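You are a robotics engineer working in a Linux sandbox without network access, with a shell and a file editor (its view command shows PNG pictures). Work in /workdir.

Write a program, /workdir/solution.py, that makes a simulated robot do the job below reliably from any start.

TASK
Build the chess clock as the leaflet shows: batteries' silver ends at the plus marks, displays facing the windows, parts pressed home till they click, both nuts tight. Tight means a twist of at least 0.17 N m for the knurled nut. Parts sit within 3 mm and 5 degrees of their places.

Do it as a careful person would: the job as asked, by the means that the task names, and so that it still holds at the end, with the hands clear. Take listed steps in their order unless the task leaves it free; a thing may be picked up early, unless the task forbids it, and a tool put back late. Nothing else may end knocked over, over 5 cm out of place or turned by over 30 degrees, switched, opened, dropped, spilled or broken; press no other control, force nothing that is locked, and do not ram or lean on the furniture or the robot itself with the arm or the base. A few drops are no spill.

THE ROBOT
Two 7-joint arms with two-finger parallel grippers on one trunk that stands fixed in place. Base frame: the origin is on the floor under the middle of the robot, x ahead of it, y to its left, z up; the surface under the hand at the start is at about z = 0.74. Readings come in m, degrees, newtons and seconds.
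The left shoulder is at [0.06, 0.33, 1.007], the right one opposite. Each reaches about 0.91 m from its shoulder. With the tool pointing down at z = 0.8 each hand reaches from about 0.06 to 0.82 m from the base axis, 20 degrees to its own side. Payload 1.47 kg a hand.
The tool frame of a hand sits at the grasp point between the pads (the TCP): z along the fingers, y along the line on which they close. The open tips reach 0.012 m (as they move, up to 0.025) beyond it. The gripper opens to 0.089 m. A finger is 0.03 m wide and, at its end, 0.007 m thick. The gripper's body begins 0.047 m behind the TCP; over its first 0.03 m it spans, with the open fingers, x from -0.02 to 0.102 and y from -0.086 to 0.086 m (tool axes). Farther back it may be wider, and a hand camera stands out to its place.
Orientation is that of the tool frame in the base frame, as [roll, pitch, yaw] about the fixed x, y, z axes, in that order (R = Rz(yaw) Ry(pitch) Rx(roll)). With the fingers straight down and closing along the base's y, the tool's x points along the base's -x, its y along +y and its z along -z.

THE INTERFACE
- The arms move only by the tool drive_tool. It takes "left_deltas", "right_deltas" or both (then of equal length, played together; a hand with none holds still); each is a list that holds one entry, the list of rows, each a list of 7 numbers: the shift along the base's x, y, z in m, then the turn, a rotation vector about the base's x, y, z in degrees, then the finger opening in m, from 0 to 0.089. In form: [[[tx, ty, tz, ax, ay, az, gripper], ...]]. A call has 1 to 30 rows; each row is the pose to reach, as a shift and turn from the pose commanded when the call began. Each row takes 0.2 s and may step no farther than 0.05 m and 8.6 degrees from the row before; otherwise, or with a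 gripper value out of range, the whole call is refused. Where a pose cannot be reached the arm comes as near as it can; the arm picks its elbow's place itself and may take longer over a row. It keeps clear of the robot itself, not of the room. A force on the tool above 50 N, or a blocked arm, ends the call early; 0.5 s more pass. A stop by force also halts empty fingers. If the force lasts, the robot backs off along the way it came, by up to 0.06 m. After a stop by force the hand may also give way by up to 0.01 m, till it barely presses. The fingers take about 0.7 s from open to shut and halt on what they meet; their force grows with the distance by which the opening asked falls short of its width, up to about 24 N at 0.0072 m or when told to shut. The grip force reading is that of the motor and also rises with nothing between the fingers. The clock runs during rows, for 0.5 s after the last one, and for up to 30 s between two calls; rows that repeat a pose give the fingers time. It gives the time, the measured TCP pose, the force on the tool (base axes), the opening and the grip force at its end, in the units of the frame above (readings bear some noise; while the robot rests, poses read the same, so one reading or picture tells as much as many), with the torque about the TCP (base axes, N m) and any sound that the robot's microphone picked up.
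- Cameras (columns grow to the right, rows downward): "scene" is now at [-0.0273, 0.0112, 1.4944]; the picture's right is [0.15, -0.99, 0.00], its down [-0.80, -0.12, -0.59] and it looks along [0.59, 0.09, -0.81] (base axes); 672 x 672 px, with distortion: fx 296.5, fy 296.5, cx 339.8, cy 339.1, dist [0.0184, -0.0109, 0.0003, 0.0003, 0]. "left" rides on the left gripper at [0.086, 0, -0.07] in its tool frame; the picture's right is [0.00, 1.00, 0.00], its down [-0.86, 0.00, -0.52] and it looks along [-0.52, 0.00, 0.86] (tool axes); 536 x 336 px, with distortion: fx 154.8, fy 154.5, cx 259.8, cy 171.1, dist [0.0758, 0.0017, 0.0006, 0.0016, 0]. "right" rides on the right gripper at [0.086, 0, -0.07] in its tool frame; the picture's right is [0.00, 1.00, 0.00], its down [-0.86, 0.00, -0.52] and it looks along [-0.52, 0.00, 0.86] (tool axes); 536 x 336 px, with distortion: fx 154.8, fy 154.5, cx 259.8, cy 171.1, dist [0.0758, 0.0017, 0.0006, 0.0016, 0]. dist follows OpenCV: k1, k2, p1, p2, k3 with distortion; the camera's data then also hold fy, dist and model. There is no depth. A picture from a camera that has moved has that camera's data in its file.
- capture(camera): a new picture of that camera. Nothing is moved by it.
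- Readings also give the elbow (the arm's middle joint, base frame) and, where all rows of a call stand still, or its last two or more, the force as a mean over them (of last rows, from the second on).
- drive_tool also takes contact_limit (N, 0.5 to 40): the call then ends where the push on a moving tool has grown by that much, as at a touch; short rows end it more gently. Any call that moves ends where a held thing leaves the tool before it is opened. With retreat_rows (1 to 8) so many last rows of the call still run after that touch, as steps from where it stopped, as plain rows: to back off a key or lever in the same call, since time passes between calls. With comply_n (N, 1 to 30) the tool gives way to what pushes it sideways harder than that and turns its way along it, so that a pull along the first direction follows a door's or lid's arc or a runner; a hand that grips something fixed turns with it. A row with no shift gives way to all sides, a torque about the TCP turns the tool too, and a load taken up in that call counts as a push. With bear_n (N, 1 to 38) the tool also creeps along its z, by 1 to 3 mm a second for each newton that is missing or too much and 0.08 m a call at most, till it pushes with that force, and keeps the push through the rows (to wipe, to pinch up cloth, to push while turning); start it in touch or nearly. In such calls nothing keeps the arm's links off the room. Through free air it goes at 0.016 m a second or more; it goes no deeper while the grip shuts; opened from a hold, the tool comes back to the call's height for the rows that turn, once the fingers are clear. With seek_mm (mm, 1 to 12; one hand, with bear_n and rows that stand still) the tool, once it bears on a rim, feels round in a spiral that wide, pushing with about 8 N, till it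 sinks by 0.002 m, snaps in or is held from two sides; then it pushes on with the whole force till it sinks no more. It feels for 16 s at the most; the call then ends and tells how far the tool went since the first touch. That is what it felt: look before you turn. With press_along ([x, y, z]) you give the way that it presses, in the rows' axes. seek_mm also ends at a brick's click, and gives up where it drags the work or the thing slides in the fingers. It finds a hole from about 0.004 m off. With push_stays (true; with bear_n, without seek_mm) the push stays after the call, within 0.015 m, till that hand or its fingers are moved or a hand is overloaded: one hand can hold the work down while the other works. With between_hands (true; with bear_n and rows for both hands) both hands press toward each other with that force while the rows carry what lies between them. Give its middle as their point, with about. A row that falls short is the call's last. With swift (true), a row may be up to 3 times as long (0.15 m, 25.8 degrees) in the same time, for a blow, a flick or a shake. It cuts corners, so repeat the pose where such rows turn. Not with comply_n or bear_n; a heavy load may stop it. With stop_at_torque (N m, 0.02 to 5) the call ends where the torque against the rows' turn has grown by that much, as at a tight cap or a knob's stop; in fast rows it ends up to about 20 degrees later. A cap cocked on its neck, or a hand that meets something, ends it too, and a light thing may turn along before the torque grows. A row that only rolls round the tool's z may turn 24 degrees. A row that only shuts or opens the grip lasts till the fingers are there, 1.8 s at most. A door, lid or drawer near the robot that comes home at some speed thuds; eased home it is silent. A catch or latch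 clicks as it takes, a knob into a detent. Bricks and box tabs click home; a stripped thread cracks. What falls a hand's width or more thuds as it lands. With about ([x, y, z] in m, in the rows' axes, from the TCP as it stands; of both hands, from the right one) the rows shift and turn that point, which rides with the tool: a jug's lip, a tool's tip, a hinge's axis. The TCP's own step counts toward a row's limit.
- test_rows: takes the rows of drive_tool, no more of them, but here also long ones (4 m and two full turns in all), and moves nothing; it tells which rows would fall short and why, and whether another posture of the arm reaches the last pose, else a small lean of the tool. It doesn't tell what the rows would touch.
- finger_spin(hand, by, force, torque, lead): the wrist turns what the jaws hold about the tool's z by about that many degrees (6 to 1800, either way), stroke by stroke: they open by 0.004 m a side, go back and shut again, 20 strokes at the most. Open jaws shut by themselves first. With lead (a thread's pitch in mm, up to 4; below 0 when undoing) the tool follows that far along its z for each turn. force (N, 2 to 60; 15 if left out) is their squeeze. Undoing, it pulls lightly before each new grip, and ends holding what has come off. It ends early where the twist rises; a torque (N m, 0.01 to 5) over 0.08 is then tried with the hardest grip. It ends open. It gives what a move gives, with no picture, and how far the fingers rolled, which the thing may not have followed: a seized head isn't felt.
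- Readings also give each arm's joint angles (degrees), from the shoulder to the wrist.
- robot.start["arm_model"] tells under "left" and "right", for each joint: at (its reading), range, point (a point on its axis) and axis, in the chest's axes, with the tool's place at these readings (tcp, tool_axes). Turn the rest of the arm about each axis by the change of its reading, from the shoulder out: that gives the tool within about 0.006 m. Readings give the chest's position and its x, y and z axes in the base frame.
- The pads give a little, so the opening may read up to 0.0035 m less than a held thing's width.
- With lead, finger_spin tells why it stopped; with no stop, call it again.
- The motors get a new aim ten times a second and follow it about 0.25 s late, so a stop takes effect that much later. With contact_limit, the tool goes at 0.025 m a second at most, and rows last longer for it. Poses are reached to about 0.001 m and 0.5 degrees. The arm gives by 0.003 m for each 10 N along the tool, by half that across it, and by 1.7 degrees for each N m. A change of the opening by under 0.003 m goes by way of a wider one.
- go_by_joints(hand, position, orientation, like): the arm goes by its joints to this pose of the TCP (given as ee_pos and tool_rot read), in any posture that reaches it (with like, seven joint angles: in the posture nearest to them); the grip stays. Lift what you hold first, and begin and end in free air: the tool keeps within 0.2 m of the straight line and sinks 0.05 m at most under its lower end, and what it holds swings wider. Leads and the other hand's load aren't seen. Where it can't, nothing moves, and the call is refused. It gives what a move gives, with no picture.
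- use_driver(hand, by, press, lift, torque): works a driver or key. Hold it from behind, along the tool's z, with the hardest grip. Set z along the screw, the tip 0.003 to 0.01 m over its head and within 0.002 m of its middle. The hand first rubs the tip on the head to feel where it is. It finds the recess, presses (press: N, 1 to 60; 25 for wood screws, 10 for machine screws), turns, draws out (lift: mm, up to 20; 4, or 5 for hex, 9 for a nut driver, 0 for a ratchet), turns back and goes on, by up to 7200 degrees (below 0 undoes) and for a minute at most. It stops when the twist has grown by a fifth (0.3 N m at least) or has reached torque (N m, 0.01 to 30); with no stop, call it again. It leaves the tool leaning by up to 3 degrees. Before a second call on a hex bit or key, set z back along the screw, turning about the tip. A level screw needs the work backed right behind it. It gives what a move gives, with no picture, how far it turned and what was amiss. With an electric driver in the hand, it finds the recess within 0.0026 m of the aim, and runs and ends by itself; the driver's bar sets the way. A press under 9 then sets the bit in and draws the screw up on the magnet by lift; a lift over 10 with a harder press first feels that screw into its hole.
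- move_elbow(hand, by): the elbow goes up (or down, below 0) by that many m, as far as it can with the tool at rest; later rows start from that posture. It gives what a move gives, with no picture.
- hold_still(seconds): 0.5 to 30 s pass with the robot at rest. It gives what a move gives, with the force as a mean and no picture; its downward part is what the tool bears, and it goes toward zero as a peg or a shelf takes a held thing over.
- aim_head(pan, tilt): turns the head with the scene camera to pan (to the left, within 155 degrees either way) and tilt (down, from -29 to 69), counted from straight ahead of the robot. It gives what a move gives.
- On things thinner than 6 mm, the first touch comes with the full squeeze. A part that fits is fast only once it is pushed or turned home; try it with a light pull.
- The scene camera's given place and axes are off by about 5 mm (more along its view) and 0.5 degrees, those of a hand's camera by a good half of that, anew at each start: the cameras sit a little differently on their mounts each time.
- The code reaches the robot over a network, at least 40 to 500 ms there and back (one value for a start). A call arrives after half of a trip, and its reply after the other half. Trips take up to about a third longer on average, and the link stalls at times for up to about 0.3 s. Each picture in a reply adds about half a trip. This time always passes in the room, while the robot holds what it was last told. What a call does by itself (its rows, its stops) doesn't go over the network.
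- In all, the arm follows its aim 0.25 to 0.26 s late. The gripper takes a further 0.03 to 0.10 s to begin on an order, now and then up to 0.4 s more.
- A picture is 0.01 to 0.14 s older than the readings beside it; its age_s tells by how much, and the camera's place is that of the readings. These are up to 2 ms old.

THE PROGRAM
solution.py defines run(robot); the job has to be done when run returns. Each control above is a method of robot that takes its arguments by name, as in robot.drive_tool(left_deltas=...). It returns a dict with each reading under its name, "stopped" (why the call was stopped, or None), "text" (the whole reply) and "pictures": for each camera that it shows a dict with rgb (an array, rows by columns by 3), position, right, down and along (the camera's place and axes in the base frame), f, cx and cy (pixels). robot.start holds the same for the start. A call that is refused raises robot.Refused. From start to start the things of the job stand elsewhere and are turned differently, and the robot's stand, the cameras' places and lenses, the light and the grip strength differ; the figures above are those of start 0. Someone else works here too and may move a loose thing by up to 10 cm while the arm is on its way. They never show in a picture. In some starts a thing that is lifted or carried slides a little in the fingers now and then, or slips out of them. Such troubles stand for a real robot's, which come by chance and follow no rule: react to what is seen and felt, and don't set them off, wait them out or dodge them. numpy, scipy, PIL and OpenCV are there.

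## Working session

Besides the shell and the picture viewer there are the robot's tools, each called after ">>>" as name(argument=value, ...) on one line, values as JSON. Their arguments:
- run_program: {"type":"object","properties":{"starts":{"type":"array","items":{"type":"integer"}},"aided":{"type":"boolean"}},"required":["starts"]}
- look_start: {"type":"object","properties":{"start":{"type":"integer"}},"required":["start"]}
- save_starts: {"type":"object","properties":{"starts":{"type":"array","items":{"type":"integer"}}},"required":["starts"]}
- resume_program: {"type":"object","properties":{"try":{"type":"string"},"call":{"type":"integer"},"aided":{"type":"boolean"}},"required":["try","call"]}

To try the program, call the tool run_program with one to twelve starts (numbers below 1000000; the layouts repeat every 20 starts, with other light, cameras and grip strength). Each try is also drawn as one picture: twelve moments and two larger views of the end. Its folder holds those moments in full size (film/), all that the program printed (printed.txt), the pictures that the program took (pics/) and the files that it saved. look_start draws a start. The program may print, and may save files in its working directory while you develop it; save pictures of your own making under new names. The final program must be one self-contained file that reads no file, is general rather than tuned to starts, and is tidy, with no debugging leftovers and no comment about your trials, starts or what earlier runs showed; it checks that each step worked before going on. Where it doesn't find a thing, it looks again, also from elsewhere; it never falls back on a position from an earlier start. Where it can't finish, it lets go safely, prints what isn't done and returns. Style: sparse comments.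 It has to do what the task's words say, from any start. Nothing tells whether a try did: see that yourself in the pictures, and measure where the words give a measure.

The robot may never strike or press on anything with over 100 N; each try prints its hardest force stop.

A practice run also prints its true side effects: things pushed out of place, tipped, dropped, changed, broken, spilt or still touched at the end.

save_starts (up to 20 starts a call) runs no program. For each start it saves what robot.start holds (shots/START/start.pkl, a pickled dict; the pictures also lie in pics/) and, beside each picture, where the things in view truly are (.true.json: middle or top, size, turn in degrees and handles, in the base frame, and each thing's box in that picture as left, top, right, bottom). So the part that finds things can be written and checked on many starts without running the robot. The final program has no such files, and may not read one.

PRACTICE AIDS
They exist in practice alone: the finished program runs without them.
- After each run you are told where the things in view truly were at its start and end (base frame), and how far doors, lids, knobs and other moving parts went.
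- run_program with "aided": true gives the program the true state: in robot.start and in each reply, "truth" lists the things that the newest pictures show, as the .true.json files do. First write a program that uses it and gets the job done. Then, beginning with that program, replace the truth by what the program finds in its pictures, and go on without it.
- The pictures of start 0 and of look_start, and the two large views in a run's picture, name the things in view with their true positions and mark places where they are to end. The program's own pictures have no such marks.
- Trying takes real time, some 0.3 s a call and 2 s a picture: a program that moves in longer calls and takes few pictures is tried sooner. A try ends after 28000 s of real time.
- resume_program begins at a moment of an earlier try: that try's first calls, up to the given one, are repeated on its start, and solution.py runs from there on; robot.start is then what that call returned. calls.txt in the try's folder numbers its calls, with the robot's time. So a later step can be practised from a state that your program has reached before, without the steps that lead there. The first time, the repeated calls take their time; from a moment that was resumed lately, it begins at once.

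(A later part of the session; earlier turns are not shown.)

```bash
cd /workdir && cat src/d_world.py src/f_plan.py
```

```text
# ---------------------------------------------------------------- what is on the table

@dataclass(frozen=True)
class Kind:
    shape: Shape
    hue: int
    symmetry: int = 360     # the turn after which it looks the same; 0 if round
    width: float = 0        # mm between the pads
    pinch: float = 0        # mm from its underside up to where it is held
    bite: float = 0         # mm that the finger tips reach beyond that
    floor: float = 0        # mm from its underside up to the lowest place for a finger
    depth: float = 0        # mm from first touching its place to being home
    offsets: tuple = (0,)   # mm along it where it may be held


KINDS = {
    'board': Kind(BOARD, GREEN),
    'rack': Kind(RACK, WARM),
    'stand': Kind(STAND, WARM),
    'buzzer': Kind(BUZZER, BLACK, 0, 15, 12.5, 5, 7, 6),
    'timer': Kind(TIMER, BLUE, 180, 16, 9, 3, 5.8, 5.6, (6.5, -6.5)),
    'battery': Kind(BATTERY, BLUE, 360, 14, 7, 2.6, 2, 12),
    'display': Kind(DISPLAY, BLACK, 360, 7, 30, 9, 15, 6),
    'window panel': Kind(WINDOW_PANEL, WARM, 180, 4, 46, 4.5, 41.5, 50, (24, -24)),
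    'long panel': Kind(LONG_PANEL, WARM, 180, 4, 42, 8, 25, 50, (25, -25, 40, -40)),
    'short panel': Kind(SHORT_PANEL, WARM, 180, 4, 42, 8, 25, 50),
    'top panel': Kind(TOP_PANEL, WARM, 360, 14, 13, 6.5, 6, 14),
    'nut': Kind(NUT, WARM, 0, 25, 9, 4.5, 2, 9),
    'yellow button': Kind(button_shape('yellow', 17), WARM, 0, 17, 9, 5, 2, 8),
    'red button': Kind(button_shape('red', 17), RED, 0, 17, 9, 5, 2, 8),
    'black button': Kind(button_shape('black', 30), BLACK, 0, 30, 9, 5, 2, 8),
    'white button': Kind(button_shape('white', 30), WHITE, 0, 30, 9, 5, 2, 8),
}
HOLDS = {
    'rack': [('window panel', 0, 0, 4), ('long panel', 0, 50, 4), ('short panel', 52, -50, 4),
             ('short panel', -52, -50, 4)],
    'stand': [('display', 43, 0, 3), ('display', -43, 0, 3)],
}
LOOSE = ['top panel', 'battery', 'battery', 'timer', 'black button', 'buzzer', 'white button', 'red button',
         'nut', 'nut', 'yellow button']
WALLS = ('window panel', 'long panel', 'short panel')
ON_TABLE = np.array([0.01, 0.01, 0, 0, 0, 10])
ANY_WAY = np.array([0.01, 0.01, 0.01, 10, 10, 10])


class Thing:
    """place is relative to what carries it, if anything does, and None while it is not found.

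    A fallen thing may lie in any attitude; its haunts are poses that it is likely to drop into.
    """

    def __init__(self, name, carrier=None, place=None):
        self.name, self.kind, self.shape = name, KINDS[name], KINDS[name].shape
        self.large = self.shape.radius > 0.05
        self.carrier, self.place = carrier, place
        self.last_seen, self.fallen, self.haunts, self.misses = None, False, [], 0

    @property
    def pose(self):
        if self.carrier is None or self.place is None:
            return self.place
        return None if self.carrier.pose is None else self.carrier.pose @ self.place

    @property
    def middle(self):
        return carry(self.pose, self.shape.middle)

    def put(self, carrier, place):
        self.carrier, self.place = carrier, place

    def lose(self, fallen=False):
        self.last_seen, self.fallen = self.middle, fallen
        self.put(None, None)

    def most_upright(self, T):
        """Of the poses that look the same as this one, the most upright."""
        if self.kind.symmetry == 0:
            return T @ pose(yaw=np.degrees(np.arctan2(T[2, 1], T[2, 0])))
        rolls = [np.arctan2(-T[2, 1], T[2, 2])] if self.name == 'battery' else [0, np.pi * (self.name in WALLS)]
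        return min((T @ turned(SAME, [roll, 0, 0], self.shape.middle) for roll in rolls), key=tilt_of)


class Table:
    def __init__(self):
        self.z = 0.74
        self.board = Thing('board')
        self.things = [self.board]
        for name, parts in HOLDS.items():
            holder = Thing(name)
            self.things += [holder] + [Thing(n, holder, shift(*np.array(at) * MM)) for n, *at in parts]
        self.things += [Thing(name) for name in LOOSE]
        self.map = self.surface = self.bare = self.walls = None

    def bodies(self, *without):
        return [(t.shape, t.pose) for t in self.things
                if t.pose is not None and t not in without and t.carrier not in without]

    def members(self, thing, T=SAME):
        return [(thing.shape, T)] + [(t.shape, T @ t.place) for t in self.things if t.carrier is thing]

    def missing(self):
        return [t for t in self.things if t.place is None and not t.fallen]

    def locate(self, view, thing, guesses, radius):
        """The best score and pose for the thing, from guesses that are up to radius off."""
        size, middle = thing.shape.radius, thing.shape.middle
        centre = np.array([*carry(guesses[0], middle)[:2], self.z + 0.008])
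        cell = max(size / 36, norm(centre - view.eye) / view.lens[0, 0] * 0.55)
        plan = Plan(view, centre, radius + 1.7 * size + 8 * cell + 0.01, cell, self.bodies(thing))

        def trial(T, turn=0):
            T = turned(T, np.radians(turn) * UP, carry(T, middle))
            score, move = plan.match(self.members(thing, T), thing.kind.hue)
            return score, shift(*move) @ T

        best = max(map(trial, guesses), key=first)
        if len(guesses) > 1:
            best = max((trial(best[1], turn) for turn in (0, -3, 3, -6, 6)), key=first)
        return best

    def refine(self, view, thing, T, reach=4):
        reaches = (*range(reach if thing.large else 4, 1, -1), 2)
        return fit(self.members(thing), T, [(view, SAME, self.bodies(thing))], ON_TABLE, reaches)

    def orient(self, view, thing):
        """Turns the thing end for end if its colours suit the view better that way."""
        pivot = thing.shape.centre[0]
        half_turn = turned(SAME, np.pi * UP, pivot)
        cell = 0.7 * norm(thing.middle - view.eye) / view.lens[0, 0]
        plan = Plan(view, carry(thing.pose, pivot), 1.6 * thing.shape.radius, cell, self.bodies(thing, thing.carrier or thing))
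        lead = plan.prefers(self.members(thing, thing.pose), self.members(thing, thing.pose @ half_turn))
        _log('  orient', thing.name, round(lead, 2))  #dbg
        if lead < 0:
            thing.place = thing.place @ half_turn

    def track(self, view, thing, radius=0.01, turn=8):
        """Measures anew a thing that has moved and turned no more than that; tells whether it was found."""
        result = self.refine(view, thing, thing.pose)
        guesses = [turned(thing.pose, np.radians(yaw) * UP, thing.middle) for yaw in range(-turn, turn + 1, 8)]
        if result.support < 0.75:
            score, T = self.locate(view, thing, guesses, radius)
            for guess in [T] * (score > 0.45) + guesses * (turn == 8):
                result = max(result, self.refine(view, thing, guess, 8), key=lambda r: r.support * min(r.count, result.count))
        _log('track', thing.name, round(result.support, 2), result.count, _d(inv(thing.pose) @ result.pose))  #dbg
        _show(view, self.members(thing, result.pose), self.bodies(thing), thing.name)  #dbg
        if result.support > 0.55:
            thing.place = result.pose
        return result.support > 0.55

    def in_sight(self, view, thing):
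        return view.sees(carry(thing.pose, thing.shape.points[::5]), self.bodies(thing)).mean()

    def search(self, view, centre, radius, wanted, close=True):
        """Looks in one view for the wanted things."""
        plan = Plan(view, np.array([*centre[:2], self.z + 0.008]), radius, 0.002 if close else 0.004, self.bodies())
        options = []
        for thing in {t.name: t for t in wanted}.values():
            kind, size = thing.kind, np.sort(thing.shape.high - thing.shape.low)
            for spot, area, rgb in plan.blobs(kind.hue):
                if 0.25 < area / (size[1] * size[2]) < 4 and tint_suits(thing, rgb) and (not close or self.inland(spot) > 0.008):
                    guesses = [pose([*spot[:2], self.z], yaw) for yaw in range(0, kind.symmetry or 1, 12)]
                    score, T = self.locate(view, thing, guesses, 0.5 * thing.shape.radius)
                    if score > 0.58:
                        result = self.refine(view, thing, T)
                        _log('  option', thing.name, round(score, 2), round(result.support, 2), spot[:2].round(3))  #dbg
                        options.append(((score + result.support) / 2 if close else score, result.pose, thing.name, spot))
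        taken = []
        for score, T, name, spot in sorted(options, key=first, reverse=True):
            thing = next((t for t in wanted if t.name == name and t.place is None), None)
            if thing and (score > 0.68 or not close) and all(norm(spot - s) > 0.012 for s in taken):
                _log('found', thing.name, round(score, 2), T[:2, 3].round(3), round(yaw_of(T)), round(tilt_of(T)))  #dbg
                thing.put(None, T)
                for part in self.things:
                    if thing in (part, part.carrier) and part.kind.symmetry == 360:
                        self.orient(view, part)
                taken.append(spot)

    def update(self, view, centre, radius):
        """Checks the things around centre against a close view, and looks there for missing ones."""
        for thing in self.things:
            if thing.carrier is None and thing.place is not None and not thing.fallen:
                if norm(thing.middle - centre) < radius + thing.shape.radius / 2 and self.in_sight(view, thing) > 0.7:
                    if not self.track(view, thing) and thing is not self.board:
                        thing.lose()
        for large in (True, False):
            wanted = [t for t in self.missing() if t.large == large]
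            if wanted:
                self.search(view, centre, 0.2, wanted)

    def evidence(self, view, thing, centre, radius, cell):
        """Evidence for the thing, leaving out what is seen past the table's edge."""
        result = Evidence(view, centre, radius, cell, self.bodies(thing))
        ground = view.eye + result.rays * (self.z - view.eye[2]) / np.minimum(result.rays[:, 2:], -1e-6)
        result.gain[(self.inland(ground) < 0.012) & np.isinf(result.depth)] = 0
        return result

    def trace(self, views, thing, spots):
        """How strong the best sign of a fallen thing is among the spots, and where it is."""
        shape, centre = thing.shape, spots.mean(0)
        radius, cell = norm(spots - centre).max() + shape.radius, np.sort(shape.high - shape.low)[1] / 8
        signs = np.sqrt([self.evidence(view, thing, centre, radius, cell).around(spots, shape) for view in views]).mean(0) ** 2
        patch = (signs >= 0.5 * signs.max()) & (norm(spots - spots[signs.argmax()]) < 1.6 * shape.radius)
        return signs.max(), spots[patch].mean(0)

    def resolve(self, views, thing, spot):
        """The pose of a thing that lies near the spot in any attitude, or None."""
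        shape, known = thing.shape, self.bodies(thing)
        ticks = np.linspace(-1, 1, 31) * (0.04 + shape.radius)
        seed = self.trace(views, thing, lattice(spot[0] + ticks, spot[1] + ticks, self.z + np.arange(0.004, 0.09, 0.004)))[1]
        evidence = [self.evidence(view, thing, seed, 1.6 * shape.radius + 0.012, shape.radius / 13) for view in views]
        area = np.prod(np.sort(shape.high - shape.low)[1:]) * len(views)
        stride = np.repeat([0.15 + 4 * shape.radius, 1.5], 3)

        def score(T):
            return sum(e.support(shape, T) for e in evidence) / area

        def merit(option):
            bonus, result = option
            points = carry(result.pose, shape.points)
            room = min(points[:, 2].min() - self.z, *(s.distance(carry(inv(T), points)) for s, T in known))
            sunk = max(0, -room - 0.0015) * (bonus < 0.1)
            return bonus + result.support + 0.3 * score(result.pose) + 0.25 * np.log(result.count + 1) - 60 * sunk

        attitudes = [twist([0, 0, 0, *v]) for v in Rotation.random(150, 0).as_rotvec()]
        rough = climb(score, shape, [centred(shape, T, at) for T in attitudes for at in (seed, spot)], 2 * stride * ANY_WAY, 1)[0]
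        spot = carry(rough, shape.middle)
        tumbled = climb(score, shape, [rough] + [centred(shape, T, spot) for T in attitudes], stride * ANY_WAY, 3)
        starts = [(0.1, T) for T in thing.haunts] + [(0, T) for T in tumbled]
        for pitch, roll in [(0, 0), (90, 0), (180, 0), (-90, 0), (0, 90), (0, -90)][:6 if thing.kind.symmetry else 3]:
            level = max((centred(shape, pose(yaw=yaw, pitch=pitch, roll=roll), spot) for yaw in range(0, 360, 15)), key=score)
            level = climb(score, shape, [level], stride * ANY_WAY * [1, 1, 1, 0, 0, 1], 1)[0]
            starts += [(0.05, grounded(shape, level, self.z)), (0, level)]
        shots = [(view, SAME, known) for view in views]
        options = [(bonus, fit([(shape, SAME)], T, shots, ON_TABLE if bonus else ANY_WAY)) for bonus, T in starts]
        rough = max(options, key=merit)[1].pose
        for axis in np.eye(3):
            flipped = rough @ turned(SAME, np.pi * axis, shape.centre[0] if thing.kind.symmetry else shape.middle)
            options += [(0, fit([(shape, SAME)], flipped, shots, ANY_WAY)),
                        (0.03, fit([(shape, SAME)], grounded(shape, flipped, self.z), shots, ON_TABLE))]
        bonus, best = max(options, key=merit)
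        for o in sorted(options, key=merit)[-3:]: _log('  resolve', o[0], round(merit(o), 2), round(o[1].support, 2), o[1].count, round(score(o[1].pose), 2), carry(o[1].pose, shape.middle), round(tilt_of(o[1].pose)), _true(thing.name, carry(o[1].pose, shape.middle), SAME))  #dbg
        for v in views: _show(v, [(shape, best.pose)], known, 'fell')  #dbg
        if best.support > 0.6 and best.count > 80 and (bonus == 0.1 or score(best.pose) > 0.02):
            return thing.most_upright(best.pose)
        return None

    def inland(self, points):
        """How far the points are from the table's edge."""
        plan, distances = self.map
        cells = np.clip(np.rint((points - plan.grid[0, 0]) / plan.cell).astype(int), 0, len(distances) - 1)
        return distances[cells[..., 0], cells[..., 1]]

    def chart(self, view):
        """Maps the table top around the board, and takes what bounds it at the far side for walls."""
        plan = Plan(view, self.board.pose[:3, 3], 0.8, 0.004, self.bodies())
        r, g, b = np.moveaxis(cv2.blur(plan.rgb, (3, 3)), -1, 0)
        even = cv2.morphologyEx(g, cv2.MORPH_GRADIENT, square(3)) < 0.07
        bare = (plan.hue != HIDDEN) & even & (np.abs(r - b) < 0.08 * g) & (g > 0.7) & (g < 1.4)
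        bare = cv2.morphologyEx(bare.astype(np.uint8), cv2.MORPH_OPEN, square(4))
        covered = cv2.dilate(bare, square(5)) | cv2.dilate(plan.known.astype(np.uint8), square(9))
        outline = max(cv2.findContours(covered, cv2.RETR_EXTERNAL, cv2.CHAIN_APPROX_NONE)[0], key=cv2.contourArea)
        top = cv2.drawContours(np.zeros_like(bare), [outline], -1, 1, -1)
        top = cv2.morphologyEx(top, cv2.MORPH_CLOSE, square(25))
        self.map = plan, cv2.distanceTransform(top, cv2.DIST_L2, 3) * plan.cell
        self.surface, self.bare = (a[::2, ::2][top[::2, ::2] > 0] for a in (plan.grid, bare > 0))
        self.walls = plan.grid[:-1][top[:-1] > top[1:]]
        self.top, self.plan, self.baremap = top, plan, bare  #dbg


def square(size):
    return np.ones((size, size), np.uint8)


def tint_suits(thing, rgb):
    """Tells yellow plastic from brass."""
    yellowness = rgb[1] / rgb[0] - 0.25 * rgb[2] / rgb[0]
    return {'yellow button': yellowness > 0.72, 'nut': yellowness < 0.76}.get(thing.name, True)


# ---------------------------------------------------------------- choosing how to hold a part

HULL = np.array([[117, 18, -58], [117, -18, -58], [-62, 25, -80], [-62, -25, -80], [0, 68, -45], [0, -68, -45]]) * MM
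CAMERA = np.array([0.086, 0, -0.07])
RELEASE = 0.004
AWKWARD = 12


@dataclass
class Grasp:
    cost: float
    hand: Hand = None
    tool: np.ndarray = None     # the tool's pose in the part's frame while it grips
    held: np.ndarray = None     # the part's pose in the tool's frame once it is lifted
    width: float = 0
    opening: float = 0


def equivalents(symmetry):
    return [pose(yaw=yaw) for yaw in range(0, 360, symmetry or 15)]


def holding(kind, offset, lean):
    """The tool's pose in the part's frame; leaning fingers hold it near their lower corner."""
    aside, slope = 7 * np.sign(lean), np.radians(abs(lean))
    bite = min(kind.bite, (kind.pinch - kind.floor - 8 * np.sin(slope)) / np.cos(slope))
    back = tip_reach(kind.width * MM) - bite * MM
    return pose([offset * MM, 0, kind.pinch * MM], pitch=lean) @ shift(-aside * MM, 0, back) @ DOWN


@lru_cache(maxsize=None)
def usual_holds(kind):
    """The part's poses in the tool's frame when it is held straight, ever nearer to the finger tips."""
    return [inv(pose([0, 0, lift * MM], yaw) @ holding(kind, offset, 0)) for lift in (0, 2, 4)[:1 + 2 * (kind.bite > 3)]
            for offset in kind.offsets for yaw in range(0, 360, 180 if kind.symmetry else 45)]


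def finger_tips(tool, width):
    return carry(tool, lattice([-0.015, 0.015], [-width / 2 - 0.008, width / 2 + 0.008], [tip_reach(width)]))


def pinches(kind, source):
    """All ways to pinch a part from above as it lies: cost, the tool's pose in the part's frame, and width."""
    down = -source[2, :3]
    axes = [UP] + [pose(yaw=yaw)[:3, 0] for yaw in range(0, 180, 90 if kind.symmetry else 30)]
    for axis, lean in product([a for a in axes if abs(a @ down) < 0.7], (0, 15, -15, 30, -30)):
        frame, across = np.eye(4), unit(np.cross(axis, down))
        frame[:3, :3] = np.stack([across, axis, np.cross(across, axis)], 1) @ pose(pitch=lean)[:3, :3]
        x, y, z = carry(inv(frame), kind.shape.points).T
        depths = z.min() + np.array([3, 4, 5, 6, 8, 10, 12, 14, 17, 20]) * MM
        for centre, tip in product(np.linspace(x.min() - 0.012, x.max() + 0.012, 25), depths):
            inset = np.minimum(0.015 - np.abs(x - centre), tip - z)
            if inset.max() < 2 * MM:
                continue
            low, high = y[inset > -0.9 * MM].min(), y[inset > -0.9 * MM].max()
            overlap = min(inset[y < low + 0.05 * MM].max(), inset[y > high - 0.05 * MM].max(), 7 * MM)
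            if overlap > 2 * MM and 0.003 < high - low < 0.075:
                cost = 0.016 / overlap + abs(lean) / 8 + 6 * abs(axis @ down) + 40 * abs(centre - x.mean())
                tool = frame @ shift(centre, (low + high) / 2, tip - tip_reach(high - low))
                yield from ((cost, tool @ turn, high - low) for turn in equivalents(180))


class Planner:
    def __init__(self, table, thing):
        self.table, self.kind, self.bodies = table, thing.kind, table.bodies(thing)
        self.width = self.kind.width * MM
        self.points = np.concatenate([carry(T, shape.points) for shape, T in self.bodies])

    def cost(self, hand, T, opening, rise):
        """How awkward it is to come down to this pose from that far above."""
        hull = carry(T, HULL)
        if T[2, 2] > -0.65 or hull[:, 2].min() < self.table.z + 0.008:
            return np.inf
        if not (hand.reaches(T) and hand.reaches(shift(z=rise) @ T)):
            return np.inf
        gap = gripper(opening).distance(carry(inv(T), self.points))
        hull = hull[:, None, :2] - self.table.walls[:, :2] - [0.3, 0] * (hull[:, None, 2:] - self.table.z)
        beyond = hull[..., 0][np.abs(hull[..., 1]) < 0.02].max(initial=-1)
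        return (max(0, 1 - gap / 0.008) ** 2 * 3 + max(0, -gap) * 5000 + max(0, beyond + 0.02) * 150
                + ((hand.posture(T)[3] - 180) / 150) ** 4 / 2)

    def placing(self, hand, held, width, seats):
        """The cost and pose of the best of these equally good seats."""
        if finger_tips(inv(held), width)[:, 2].min() < (self.kind.floor - 2) * MM:
            return np.inf, seats[0]
        return min(((self.cost(hand, seat @ inv(held), width + RELEASE, 0.09), seat) for seat in seats), key=first)

    def picking(self, hand, source, tool):
        """A part that is barely in reach is gripped askew; it settles between the pads as it lifts."""
        options = [Grasp(np.inf)]
        for turn in equivalents(self.kind.symmetry):
            for askew in (0, 3, -3, 6, -6, 9, -9):
                gripping = turn @ turned(tool, [np.radians(askew), 0, 0], UP * self.kind.pinch * MM)
                eye = carry(source @ gripping, CAMERA)
                blind = cast(self.bodies, eye, carry(source, [UP * self.kind.pinch * MM]) - eye)[0][0] < 1
                for play in (0.016, 0.008):
                    opening = self.width + play
                    cost = self.cost(hand, source @ gripping, opening, 0.1) + abs(askew) / 2 + 0.008 / play + 2 * blind
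                    options.append(Grasp(cost, hand, gripping, inv(tool), self.width, opening))
                if np.isfinite(options[-1].cost):
                    break
        return min(options, key=lambda grasp: grasp.cost)

    def best(self, hands, source, seats, leans=(0, 8, -8, 16, -16, 26, -26, 36, -36)):
        """The best grasp for a part that stands upright."""
        best = Grasp(np.inf)
        turns = equivalents(180 if self.kind.symmetry == 360 else 360)
        for lean, hand, offset, turn in product(leans, hands, self.kind.offsets, turns):
            tool = turn @ holding(self.kind, offset, lean)
            cost = abs(lean) / 6 + abs(offset) / 30
            if cost < best.cost:
                cost += self.placing(hand, inv(tool), self.width, seats)[0]
            if cost < best.cost:
                grasp = self.picking(hand, source, tool)
                grasp.cost += cost + norm(source[:3, 3] - hand.shoulder)
                best = min(best, grasp, key=lambda g: g.cost)
        return best

    def free_holds(self, held, width):
        """The usual holds, deepest first, that are left to the other hand while one holds the part like this."""
        points, holds = gripper(width).points[::3], usual_holds(self.kind)
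        for part, margin in ((points[:, 2] > 0, 0.0015), (points[:, 2] < -0.02, 0.007)):
            near = carry(inv(held), points[part])
            holds = [T for T in holds if gripper(self.width).distance(carry(T, near)) > margin]
        return holds

    def rescue(self, hands, source, seats):
        """The best grasp for a part in any attitude: to fit it, else to hand it over, else to get it clear."""
        best = Grasp(np.inf)
        for cost, tool, width in sorted(pinches(self.kind, source), key=first):
            if cost > best.cost:
                break
            T, tips = source @ tool, finger_tips(source @ tool, width)
            if tips[:, 2].min() < self.table.z + 0.0007:
                continue
            for hand, other in (hands, hands[::-1]):
                onward = self.placing(hand, inv(tool), width, seats[::1 + len(seats) // 6])[0]
                if onward > AWKWARD and cost + AWKWARD < best.cost:
                    holds = self.free_holds(inv(tool), width)[:4]
                    handed = min((self.placing(other, held, self.width, seats[:2])[0] for held in holds), default=np.inf)
                    onward = AWKWARD + (min(handed, 6) if holds else AWKWARD)
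                if cost + onward < best.cost and cast(self.bodies, T[:3, 3], tips - T[:3, 3])[0].min() > 1.02:
                    for play in (0.012, 0.006):
                        total = cost + onward + 2 * self.cost(hand, T, width + play, 0.08) + 0.008 / play
                        best = min(best, Grasp(total, hand, tool, inv(tool), width, width + play), key=lambda g: g.cost)
        return best
```

```bash
cd /workdir && cat src/g_scout.py src/z_debug.py
```

```text
# ---------------------------------------------------------------- looking around

CLEAR = 0.105


class Scout:
    """Moves the hands over the table and keeps track of what is on it."""

    def __init__(self, robot):
        self.rig, self.table = Rig(robot), Table()
        self.hands, self.board = self.rig.hands, self.table.board
        self.head_mount = np.zeros(6)
        self.board_views = []

    def load(self, hand):
        return next((thing for thing in self.table.things if thing.carrier is hand), None)

    def park(self, hand):
        rest = hand.radial(45 * hand.sign, 0.36, self.table.z + 0.26)
        if norm((hand.aim - rest)[:3, 3]) > 0.02:
            hand.travel(rest, self.table.z + 0.2)

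    def bring(self, hand, goal, opening=None):
        """Takes the hand over everything on the table to the goal, with the other hand out of the way."""
        self.park(self.other(hand))
        load = self.load(hand)
        hang = 0.025 if load is None else max(0.025, hand.pose[2, 3] - carry(load.pose, load.shape.corners)[:, 2].min())
        hand.travel(goal, self.table.z + CLEAR + hang, opening)

    def other(self, hand):
        return self.hands[hand is self.hands[0]]

    def overview(self):
        for hand in self.hands:
            self.park(hand)
        return self.rig.look('scene', self.head_mount)

    def find_large(self, wanted):
        for pan, tilt in ((0, 52), (20, 58), (-20, 58)):
            self.rig.call('aim_head', pan=pan, tilt=tilt)
            view = self.overview()
            self.table.search(view, [0.55, 0], 0.66, [t for t in wanted if t.place is None], close=False)
            if all(thing.place is not None for thing in wanted):
                return view
        raise Trouble('not found: ' + ', '.join(t.name for t in wanted if t.place is None))

    def calibrate(self, hand):
        """Finds how the hand's camera sits on its mount from views of the board; gives the board's pose."""
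        centre = self.board.pose[:3, 3] + 0.03 * UP
        outward = np.radians(4) * unit(np.cross(centre - hand.shoulder, UP))
        ring = [(50, -12, 0.06), (100, 18, -0.06), (155, -12, -0.06), (205, 18, 0.06), (260, -12, 0.06), (310, 10, -0.06)]
        views, poses = [], []
        for bearing, lean, aside in ring:
            T = pose(centre, hand.azimuth(centre) + bearing, lean) @ DOWN @ shift(-0.035, aside, -0.105)
            for _ in range(10):
                goal = shift(z=max(0, self.table.z + CLEAR + 0.02 - T[2, 3])) @ T
                T = turned(T, outward, centre)
                if hand.reaches(goal):
                    self.bring(hand, goal, 0.0)
                    view = hand.look()
                    guess = self.table.locate(view, self.board, [self.board.pose], 0.04)[1]
                    result = fit([(BOARD, SAME)], guess, [(view, SAME, [])], np.array([0.01, 0.01, 0.01, 0.5, 0.5, 10]),
                                 (6, 5, 4, 3, 2))
                    _log('  view', round(result.support, 2), result.count, _d(result.pose))  #dbg
                    if result.support > 0.65:
                        views.append(view)
                        poses.append(result.pose)
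                    break
        if len(views) < 4:
            raise Trouble(f'the {hand.side} camera does not make out the board')
        design = np.vstack([np.hstack([np.eye(3), -view.camera[:3, :3]]) for view in views])
        solution = np.linalg.lstsq(design, np.concatenate([T[:3, 3] for T in poses]), rcond=None)[0]
        hand.mount[:3] += solution[3:]
        result = fit([(BOARD, SAME)], pose(solution[:3], yaw_of(poses[0])), [(view, SAME, []) for view in views],
                     np.array([0.01, 0.01, 0.01, 0, 0, 10]), (4, 3, 2, 2, 2, 2), [hand.mount])
        _log('calibrated', hand.side, round(result.support, 2), _d(result.pose), _d(twist(hand.mount)))  #dbg
        self.board_views += [(view, result.pose) for view in views]
        return result.pose

    def prepare(self):
        self.find_large([self.board])
        coarse = self.board.pose
        self.board.place = self.calibrate(self.hands[0])
        self.table.z = self.board.pose[2, 3]
        second = self.hands[1]
        second.bias += (self.board.pose - self.calibrate(second))[:3, 3]
        second.aim = shift(*second.bias) @ second.aim
        view = self.overview()
        self.head_mount[:3] += (self.board.pose - coarse)[:3, 3] @ view.camera[:3, :3]
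        fit([(BOARD, SAME)], self.board.pose, [(view, SAME, [])], np.zeros(6), mounts=[self.head_mount])
        _log('head', _d(twist(self.head_mount)))  #dbg
        self.table.chart(self.find_large([t for t in self.table.missing() if t.large]))
        for _ in self.sweep(self.board.middle, 0.5, 16):
            if not self.table.missing():
                break

    def look_over(self, spot, hand=None, height=CLEAR + 0.03):
        hand = hand or min(self.hands, key=lambda h: norm(spot - h.shoulder) + 0.15 * norm(spot - h.aim[:3, 3]))
        radius = np.clip(norm((spot - hand.shoulder)[:2]), 0.32, 0.9)
        for lean in range(0, 41, 5):
            goal = hand.radial(hand.azimuth(spot), radius, self.table.z, lean) @ shift(-0.03, 0, -0.17)
            goal[2, 3] = max(goal[2, 3], self.table.z + height)
            if hand.reaches(goal):
                break
        self.bring(hand, goal, 0.0)
        view = hand.look()
        self.table.update(view, spot, 0.12)
        return view

    def sweep(self, near, spread, looks):
        """Looks at the table patch by patch, the likeliest first; yields each view and its patch's middle."""
        table, inland = self.table, self.table.inland(self.table.surface)
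        promise = np.where(table.bare, 0.02, 1) * np.exp(-norm(table.surface - near) / spread) * (inland > 0.02)
        for _ in range(looks):
            for shape, T in table.bodies():
                local = carry(inv(T), table.surface)[:, :2]
                promise[((local > shape.low[:2] - 0.01) & (local < shape.high[:2] + 0.01)).all(1)] = 0
            spot = max(table.surface[inland > 0.04][::23], key=lambda s: promise @ (norm(table.surface - s) < 0.11))
            view = self.look_over(spot)
            _log('looked', spot[:2], 'missing', [t.name for t in table.missing()])  #dbg
            yield view, spot
            away = norm(table.surface - spot)
            seen = view.sees(table.surface, table.bodies()) & view.inside(view.pixels(table.surface), 15)
            promise *= np.where(seen & (away < 0.18), 0.05, np.where(away < 0.11, 0.5, 1))

    def survey(self, thing, spot):
        """Looks at the spot from three sides; gives the thing's pose if it lies there in any attitude."""
        hand, planner, views = min(self.hands, key=lambda h: norm(spot - h.shoulder)), Planner(self.table, thing), []
        lowest = max(spot[2] + min(thing.shape.radius, 0.06) + 0.04, self.table.z + 0.06)
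        for bearing in sorted((75, 180, 285), reverse=bool(hand.posture(hand.aim)[3] > 180)):
            for lean, rise in product((0, 15, 30), (0, 0.025, 0.05, 0.08)):
                goal = hand.radial(hand.azimuth(spot), max(0.25, norm((spot - hand.shoulder)[:2])), lowest + rise, lean)
                goal = goal @ pose(yaw=180 - bearing) @ shift(-0.025)
                if planner.cost(hand, shift(z=-0.01) @ goal, 0.0, 0.05) < 2.5:
                    self.bring(hand, goal, 0.0)
                    views.append(hand.look())
                    break
        return self.table.resolve(views, thing, spot) if len(views) > 1 else None

    def find(self, thing):
        """Looks for a thing that has been moved or has fallen."""
        table, near = self.table, thing.last_seen
        if not thing.fallen and thing.large:
            self.find_large([thing])
        elif not thing.fallen and near is not None:
            self.look_over(near)
        elif thing.fallen:
            thing.place = self.survey(thing, np.array([*near[:2], table.z + 0.02]))
        if thing.place is not None:
            return
        table.chart(self.overview())
        tried = []
        for view, middle in self.sweep(self.board.middle if near is None else near, 0.12, 16):
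            spots = table.surface[norm(table.surface - middle) < 0.18] + 0.008 * UP
            for spot in tried:
                spots = spots[norm(spots - spot) > 0.04]
            sign, spot = table.trace([view], thing, spots)
            _log('  trace', round(sign, 2), spot, _true(thing.name, spot, SAME))  #dbg
            if thing.place is None and sign > 0.08:
                thing.fallen, thing.place = True, self.survey(thing, spot)
                tried.append(spot)
            if thing.place is not None:
                return
        raise Defeat('it is nowhere to be seen')

    def follow_board(self, hand):
        """Measures the board's pose anew, from where the hand is if it can; gives the view that showed it."""
        view = hand.look()
        if self.table.track(view, self.board):
            return view
        for aside in (0, 0.08, -0.08):
            view = self.look_over(self.board.middle + [0, aside, 0], hand, 0.22)
            if self.table.track(view, self.board, 0.11, 48):
                return view
        raise Trouble('the board is not where it was')

    def plus_side(self, y):
        """1 or -1: toward which end of the board's y this battery holder has its plus mark."""
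        leads = []
        for view, T in self.board_views:
            ends = [view.brightness(carry(T, np.array([[13 + arm, y + 22 * side, 10.3] for arm in (-3, 3)]) * MM), [(BOARD, T)])
                    for side in SIDES]
            leads.append(ends[0] - ends[1])
        _log('plus', np.round(leads, 2))  #dbg
        return np.sign(np.nansum(leads))

    def orient_top(self, view, thing):
        """Tells from the corner holes which way round the top panel lies; False if the view doesn't show it."""
        sides = [view.brightness(carry(thing.pose, np.array([[x, 40 * side, 5.1] for x in (-87, 87)]) * MM),
                                 self.table.bodies(thing)) for side in SIDES]
        _log('corner holes', np.round(sides, 2))  #dbg
        if sides[1] < 0.7 * sides[0]:
            thing.place = thing.place @ pose(yaw=180)
        return min(sides) < 0.7 * max(sides)




import pickle as _pickle  #dbg
class _Recorder:  #dbg
    def __init__(self, robot):  #dbg
        self._r, self.start, self.Refused, self.n = robot, robot.start, robot.Refused, 0  #dbg
        self._f = open('record.pkl', 'wb'); self._dump('start', {}, robot.start)  #dbg
    def _dump(self, name, args, o):  #dbg
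        o = dict(o); o['pictures'] = {c: {k: v for k, v in p.items() if k != 'rgb'} for c, p in o.get('pictures', {}).items()}  #dbg
        _pickle.dump((name, args, o), self._f); self._f.flush()  #dbg
    def __getattr__(self, name):  #dbg
        def f(**a):  #dbg
            o = getattr(self._r, name)(**a); self._dump(name, a, o); self.n += 1; _N[0] = self.n  #dbg
            if name == 'capture': _TRUTH[:] = o.get('truth') or []  #dbg
            extra = [l for l in o['text'].split('\n') if l.split(':')[0] not in self.start and 'joints allow' not in l and 'mean' not in l[:40] and l.strip()]  #dbg
            opt = {k: (round(v, 2) if isinstance(v, float) else v) for k, v in a.items() if 'deltas' not in k and k != 'press_along'}  #dbg
            if name != 'capture' and (extra or opt):  #dbg
                s = a.get('hand') or ('left' if 'left_deltas' in a else 'right')  #dbg
                print(f'   [{self.n}] {name[:6]} {s[0]} {opt} F{o[s + "_ft_force"]} w{o[s + "_width"]}', ' | '.join(extra)[:420])  #dbg
            return o  #dbg
        return f  #dbg
_N = [0]  #dbg
def _log(*a): print(f'[{_N[0]}]', *a)  #dbg
def _d(T): return ' '.join(f'{v:.2f}' for v in [*(T[:3, 3] / MM), *np.degrees(rotvec_of(T))])  #dbg
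def _show(view, bodies, others, tag):  #dbg
    nm = {id(k.shape): n for n, k in KINDS.items()}; B = lambda l: [(nm[id(s)], T) for s, T in l]  #dbg
    if _SAVE: _pickle.dump((_N[0], view._n, tag, view.given, view.mount, view._rob, B(bodies), B(others)), _SAVE[0]); _SAVE[0].flush()  #dbg
_SAVE, _TRUTH = [], []  #dbg
def _true(name, at, frame):  #dbg
    c = [np.array(t['centre']) - at for t in _TRUTH if name.split()[-1] in t['name'] and 'centre' in t]  #dbg
    return 'true-est ' + str((min(c, key=norm) @ frame[:3, :3] / MM).round(1)) if c else ''  #dbg
_look = Rig.look  #dbg
def _look2(self, *a):  #dbg
    v = _look(self, *a); v._n = _N[0]; v._rob = [(h.read('width'), h.pose) for h in self.hands]; return v  #dbg
Rig.look = _look2  #dbg
_run = run  #dbg
def run(robot):  #dbg
    import contextlib, traceback; _SAVE.append(open('shows.pkl', 'wb'))  #dbg
    np.set_printoptions(precision=4, suppress=True, linewidth=200)  #dbg
    with open('log.txt', 'w', buffering=1) as f, contextlib.redirect_stdout(f):  #dbg
        try: _run(_Recorder(robot))  #dbg
        except Exception: print(traceback.format_exc())  #dbg
    print(''.join(open('log.txt').readlines()[-2:])[-300:])  #dbg
```

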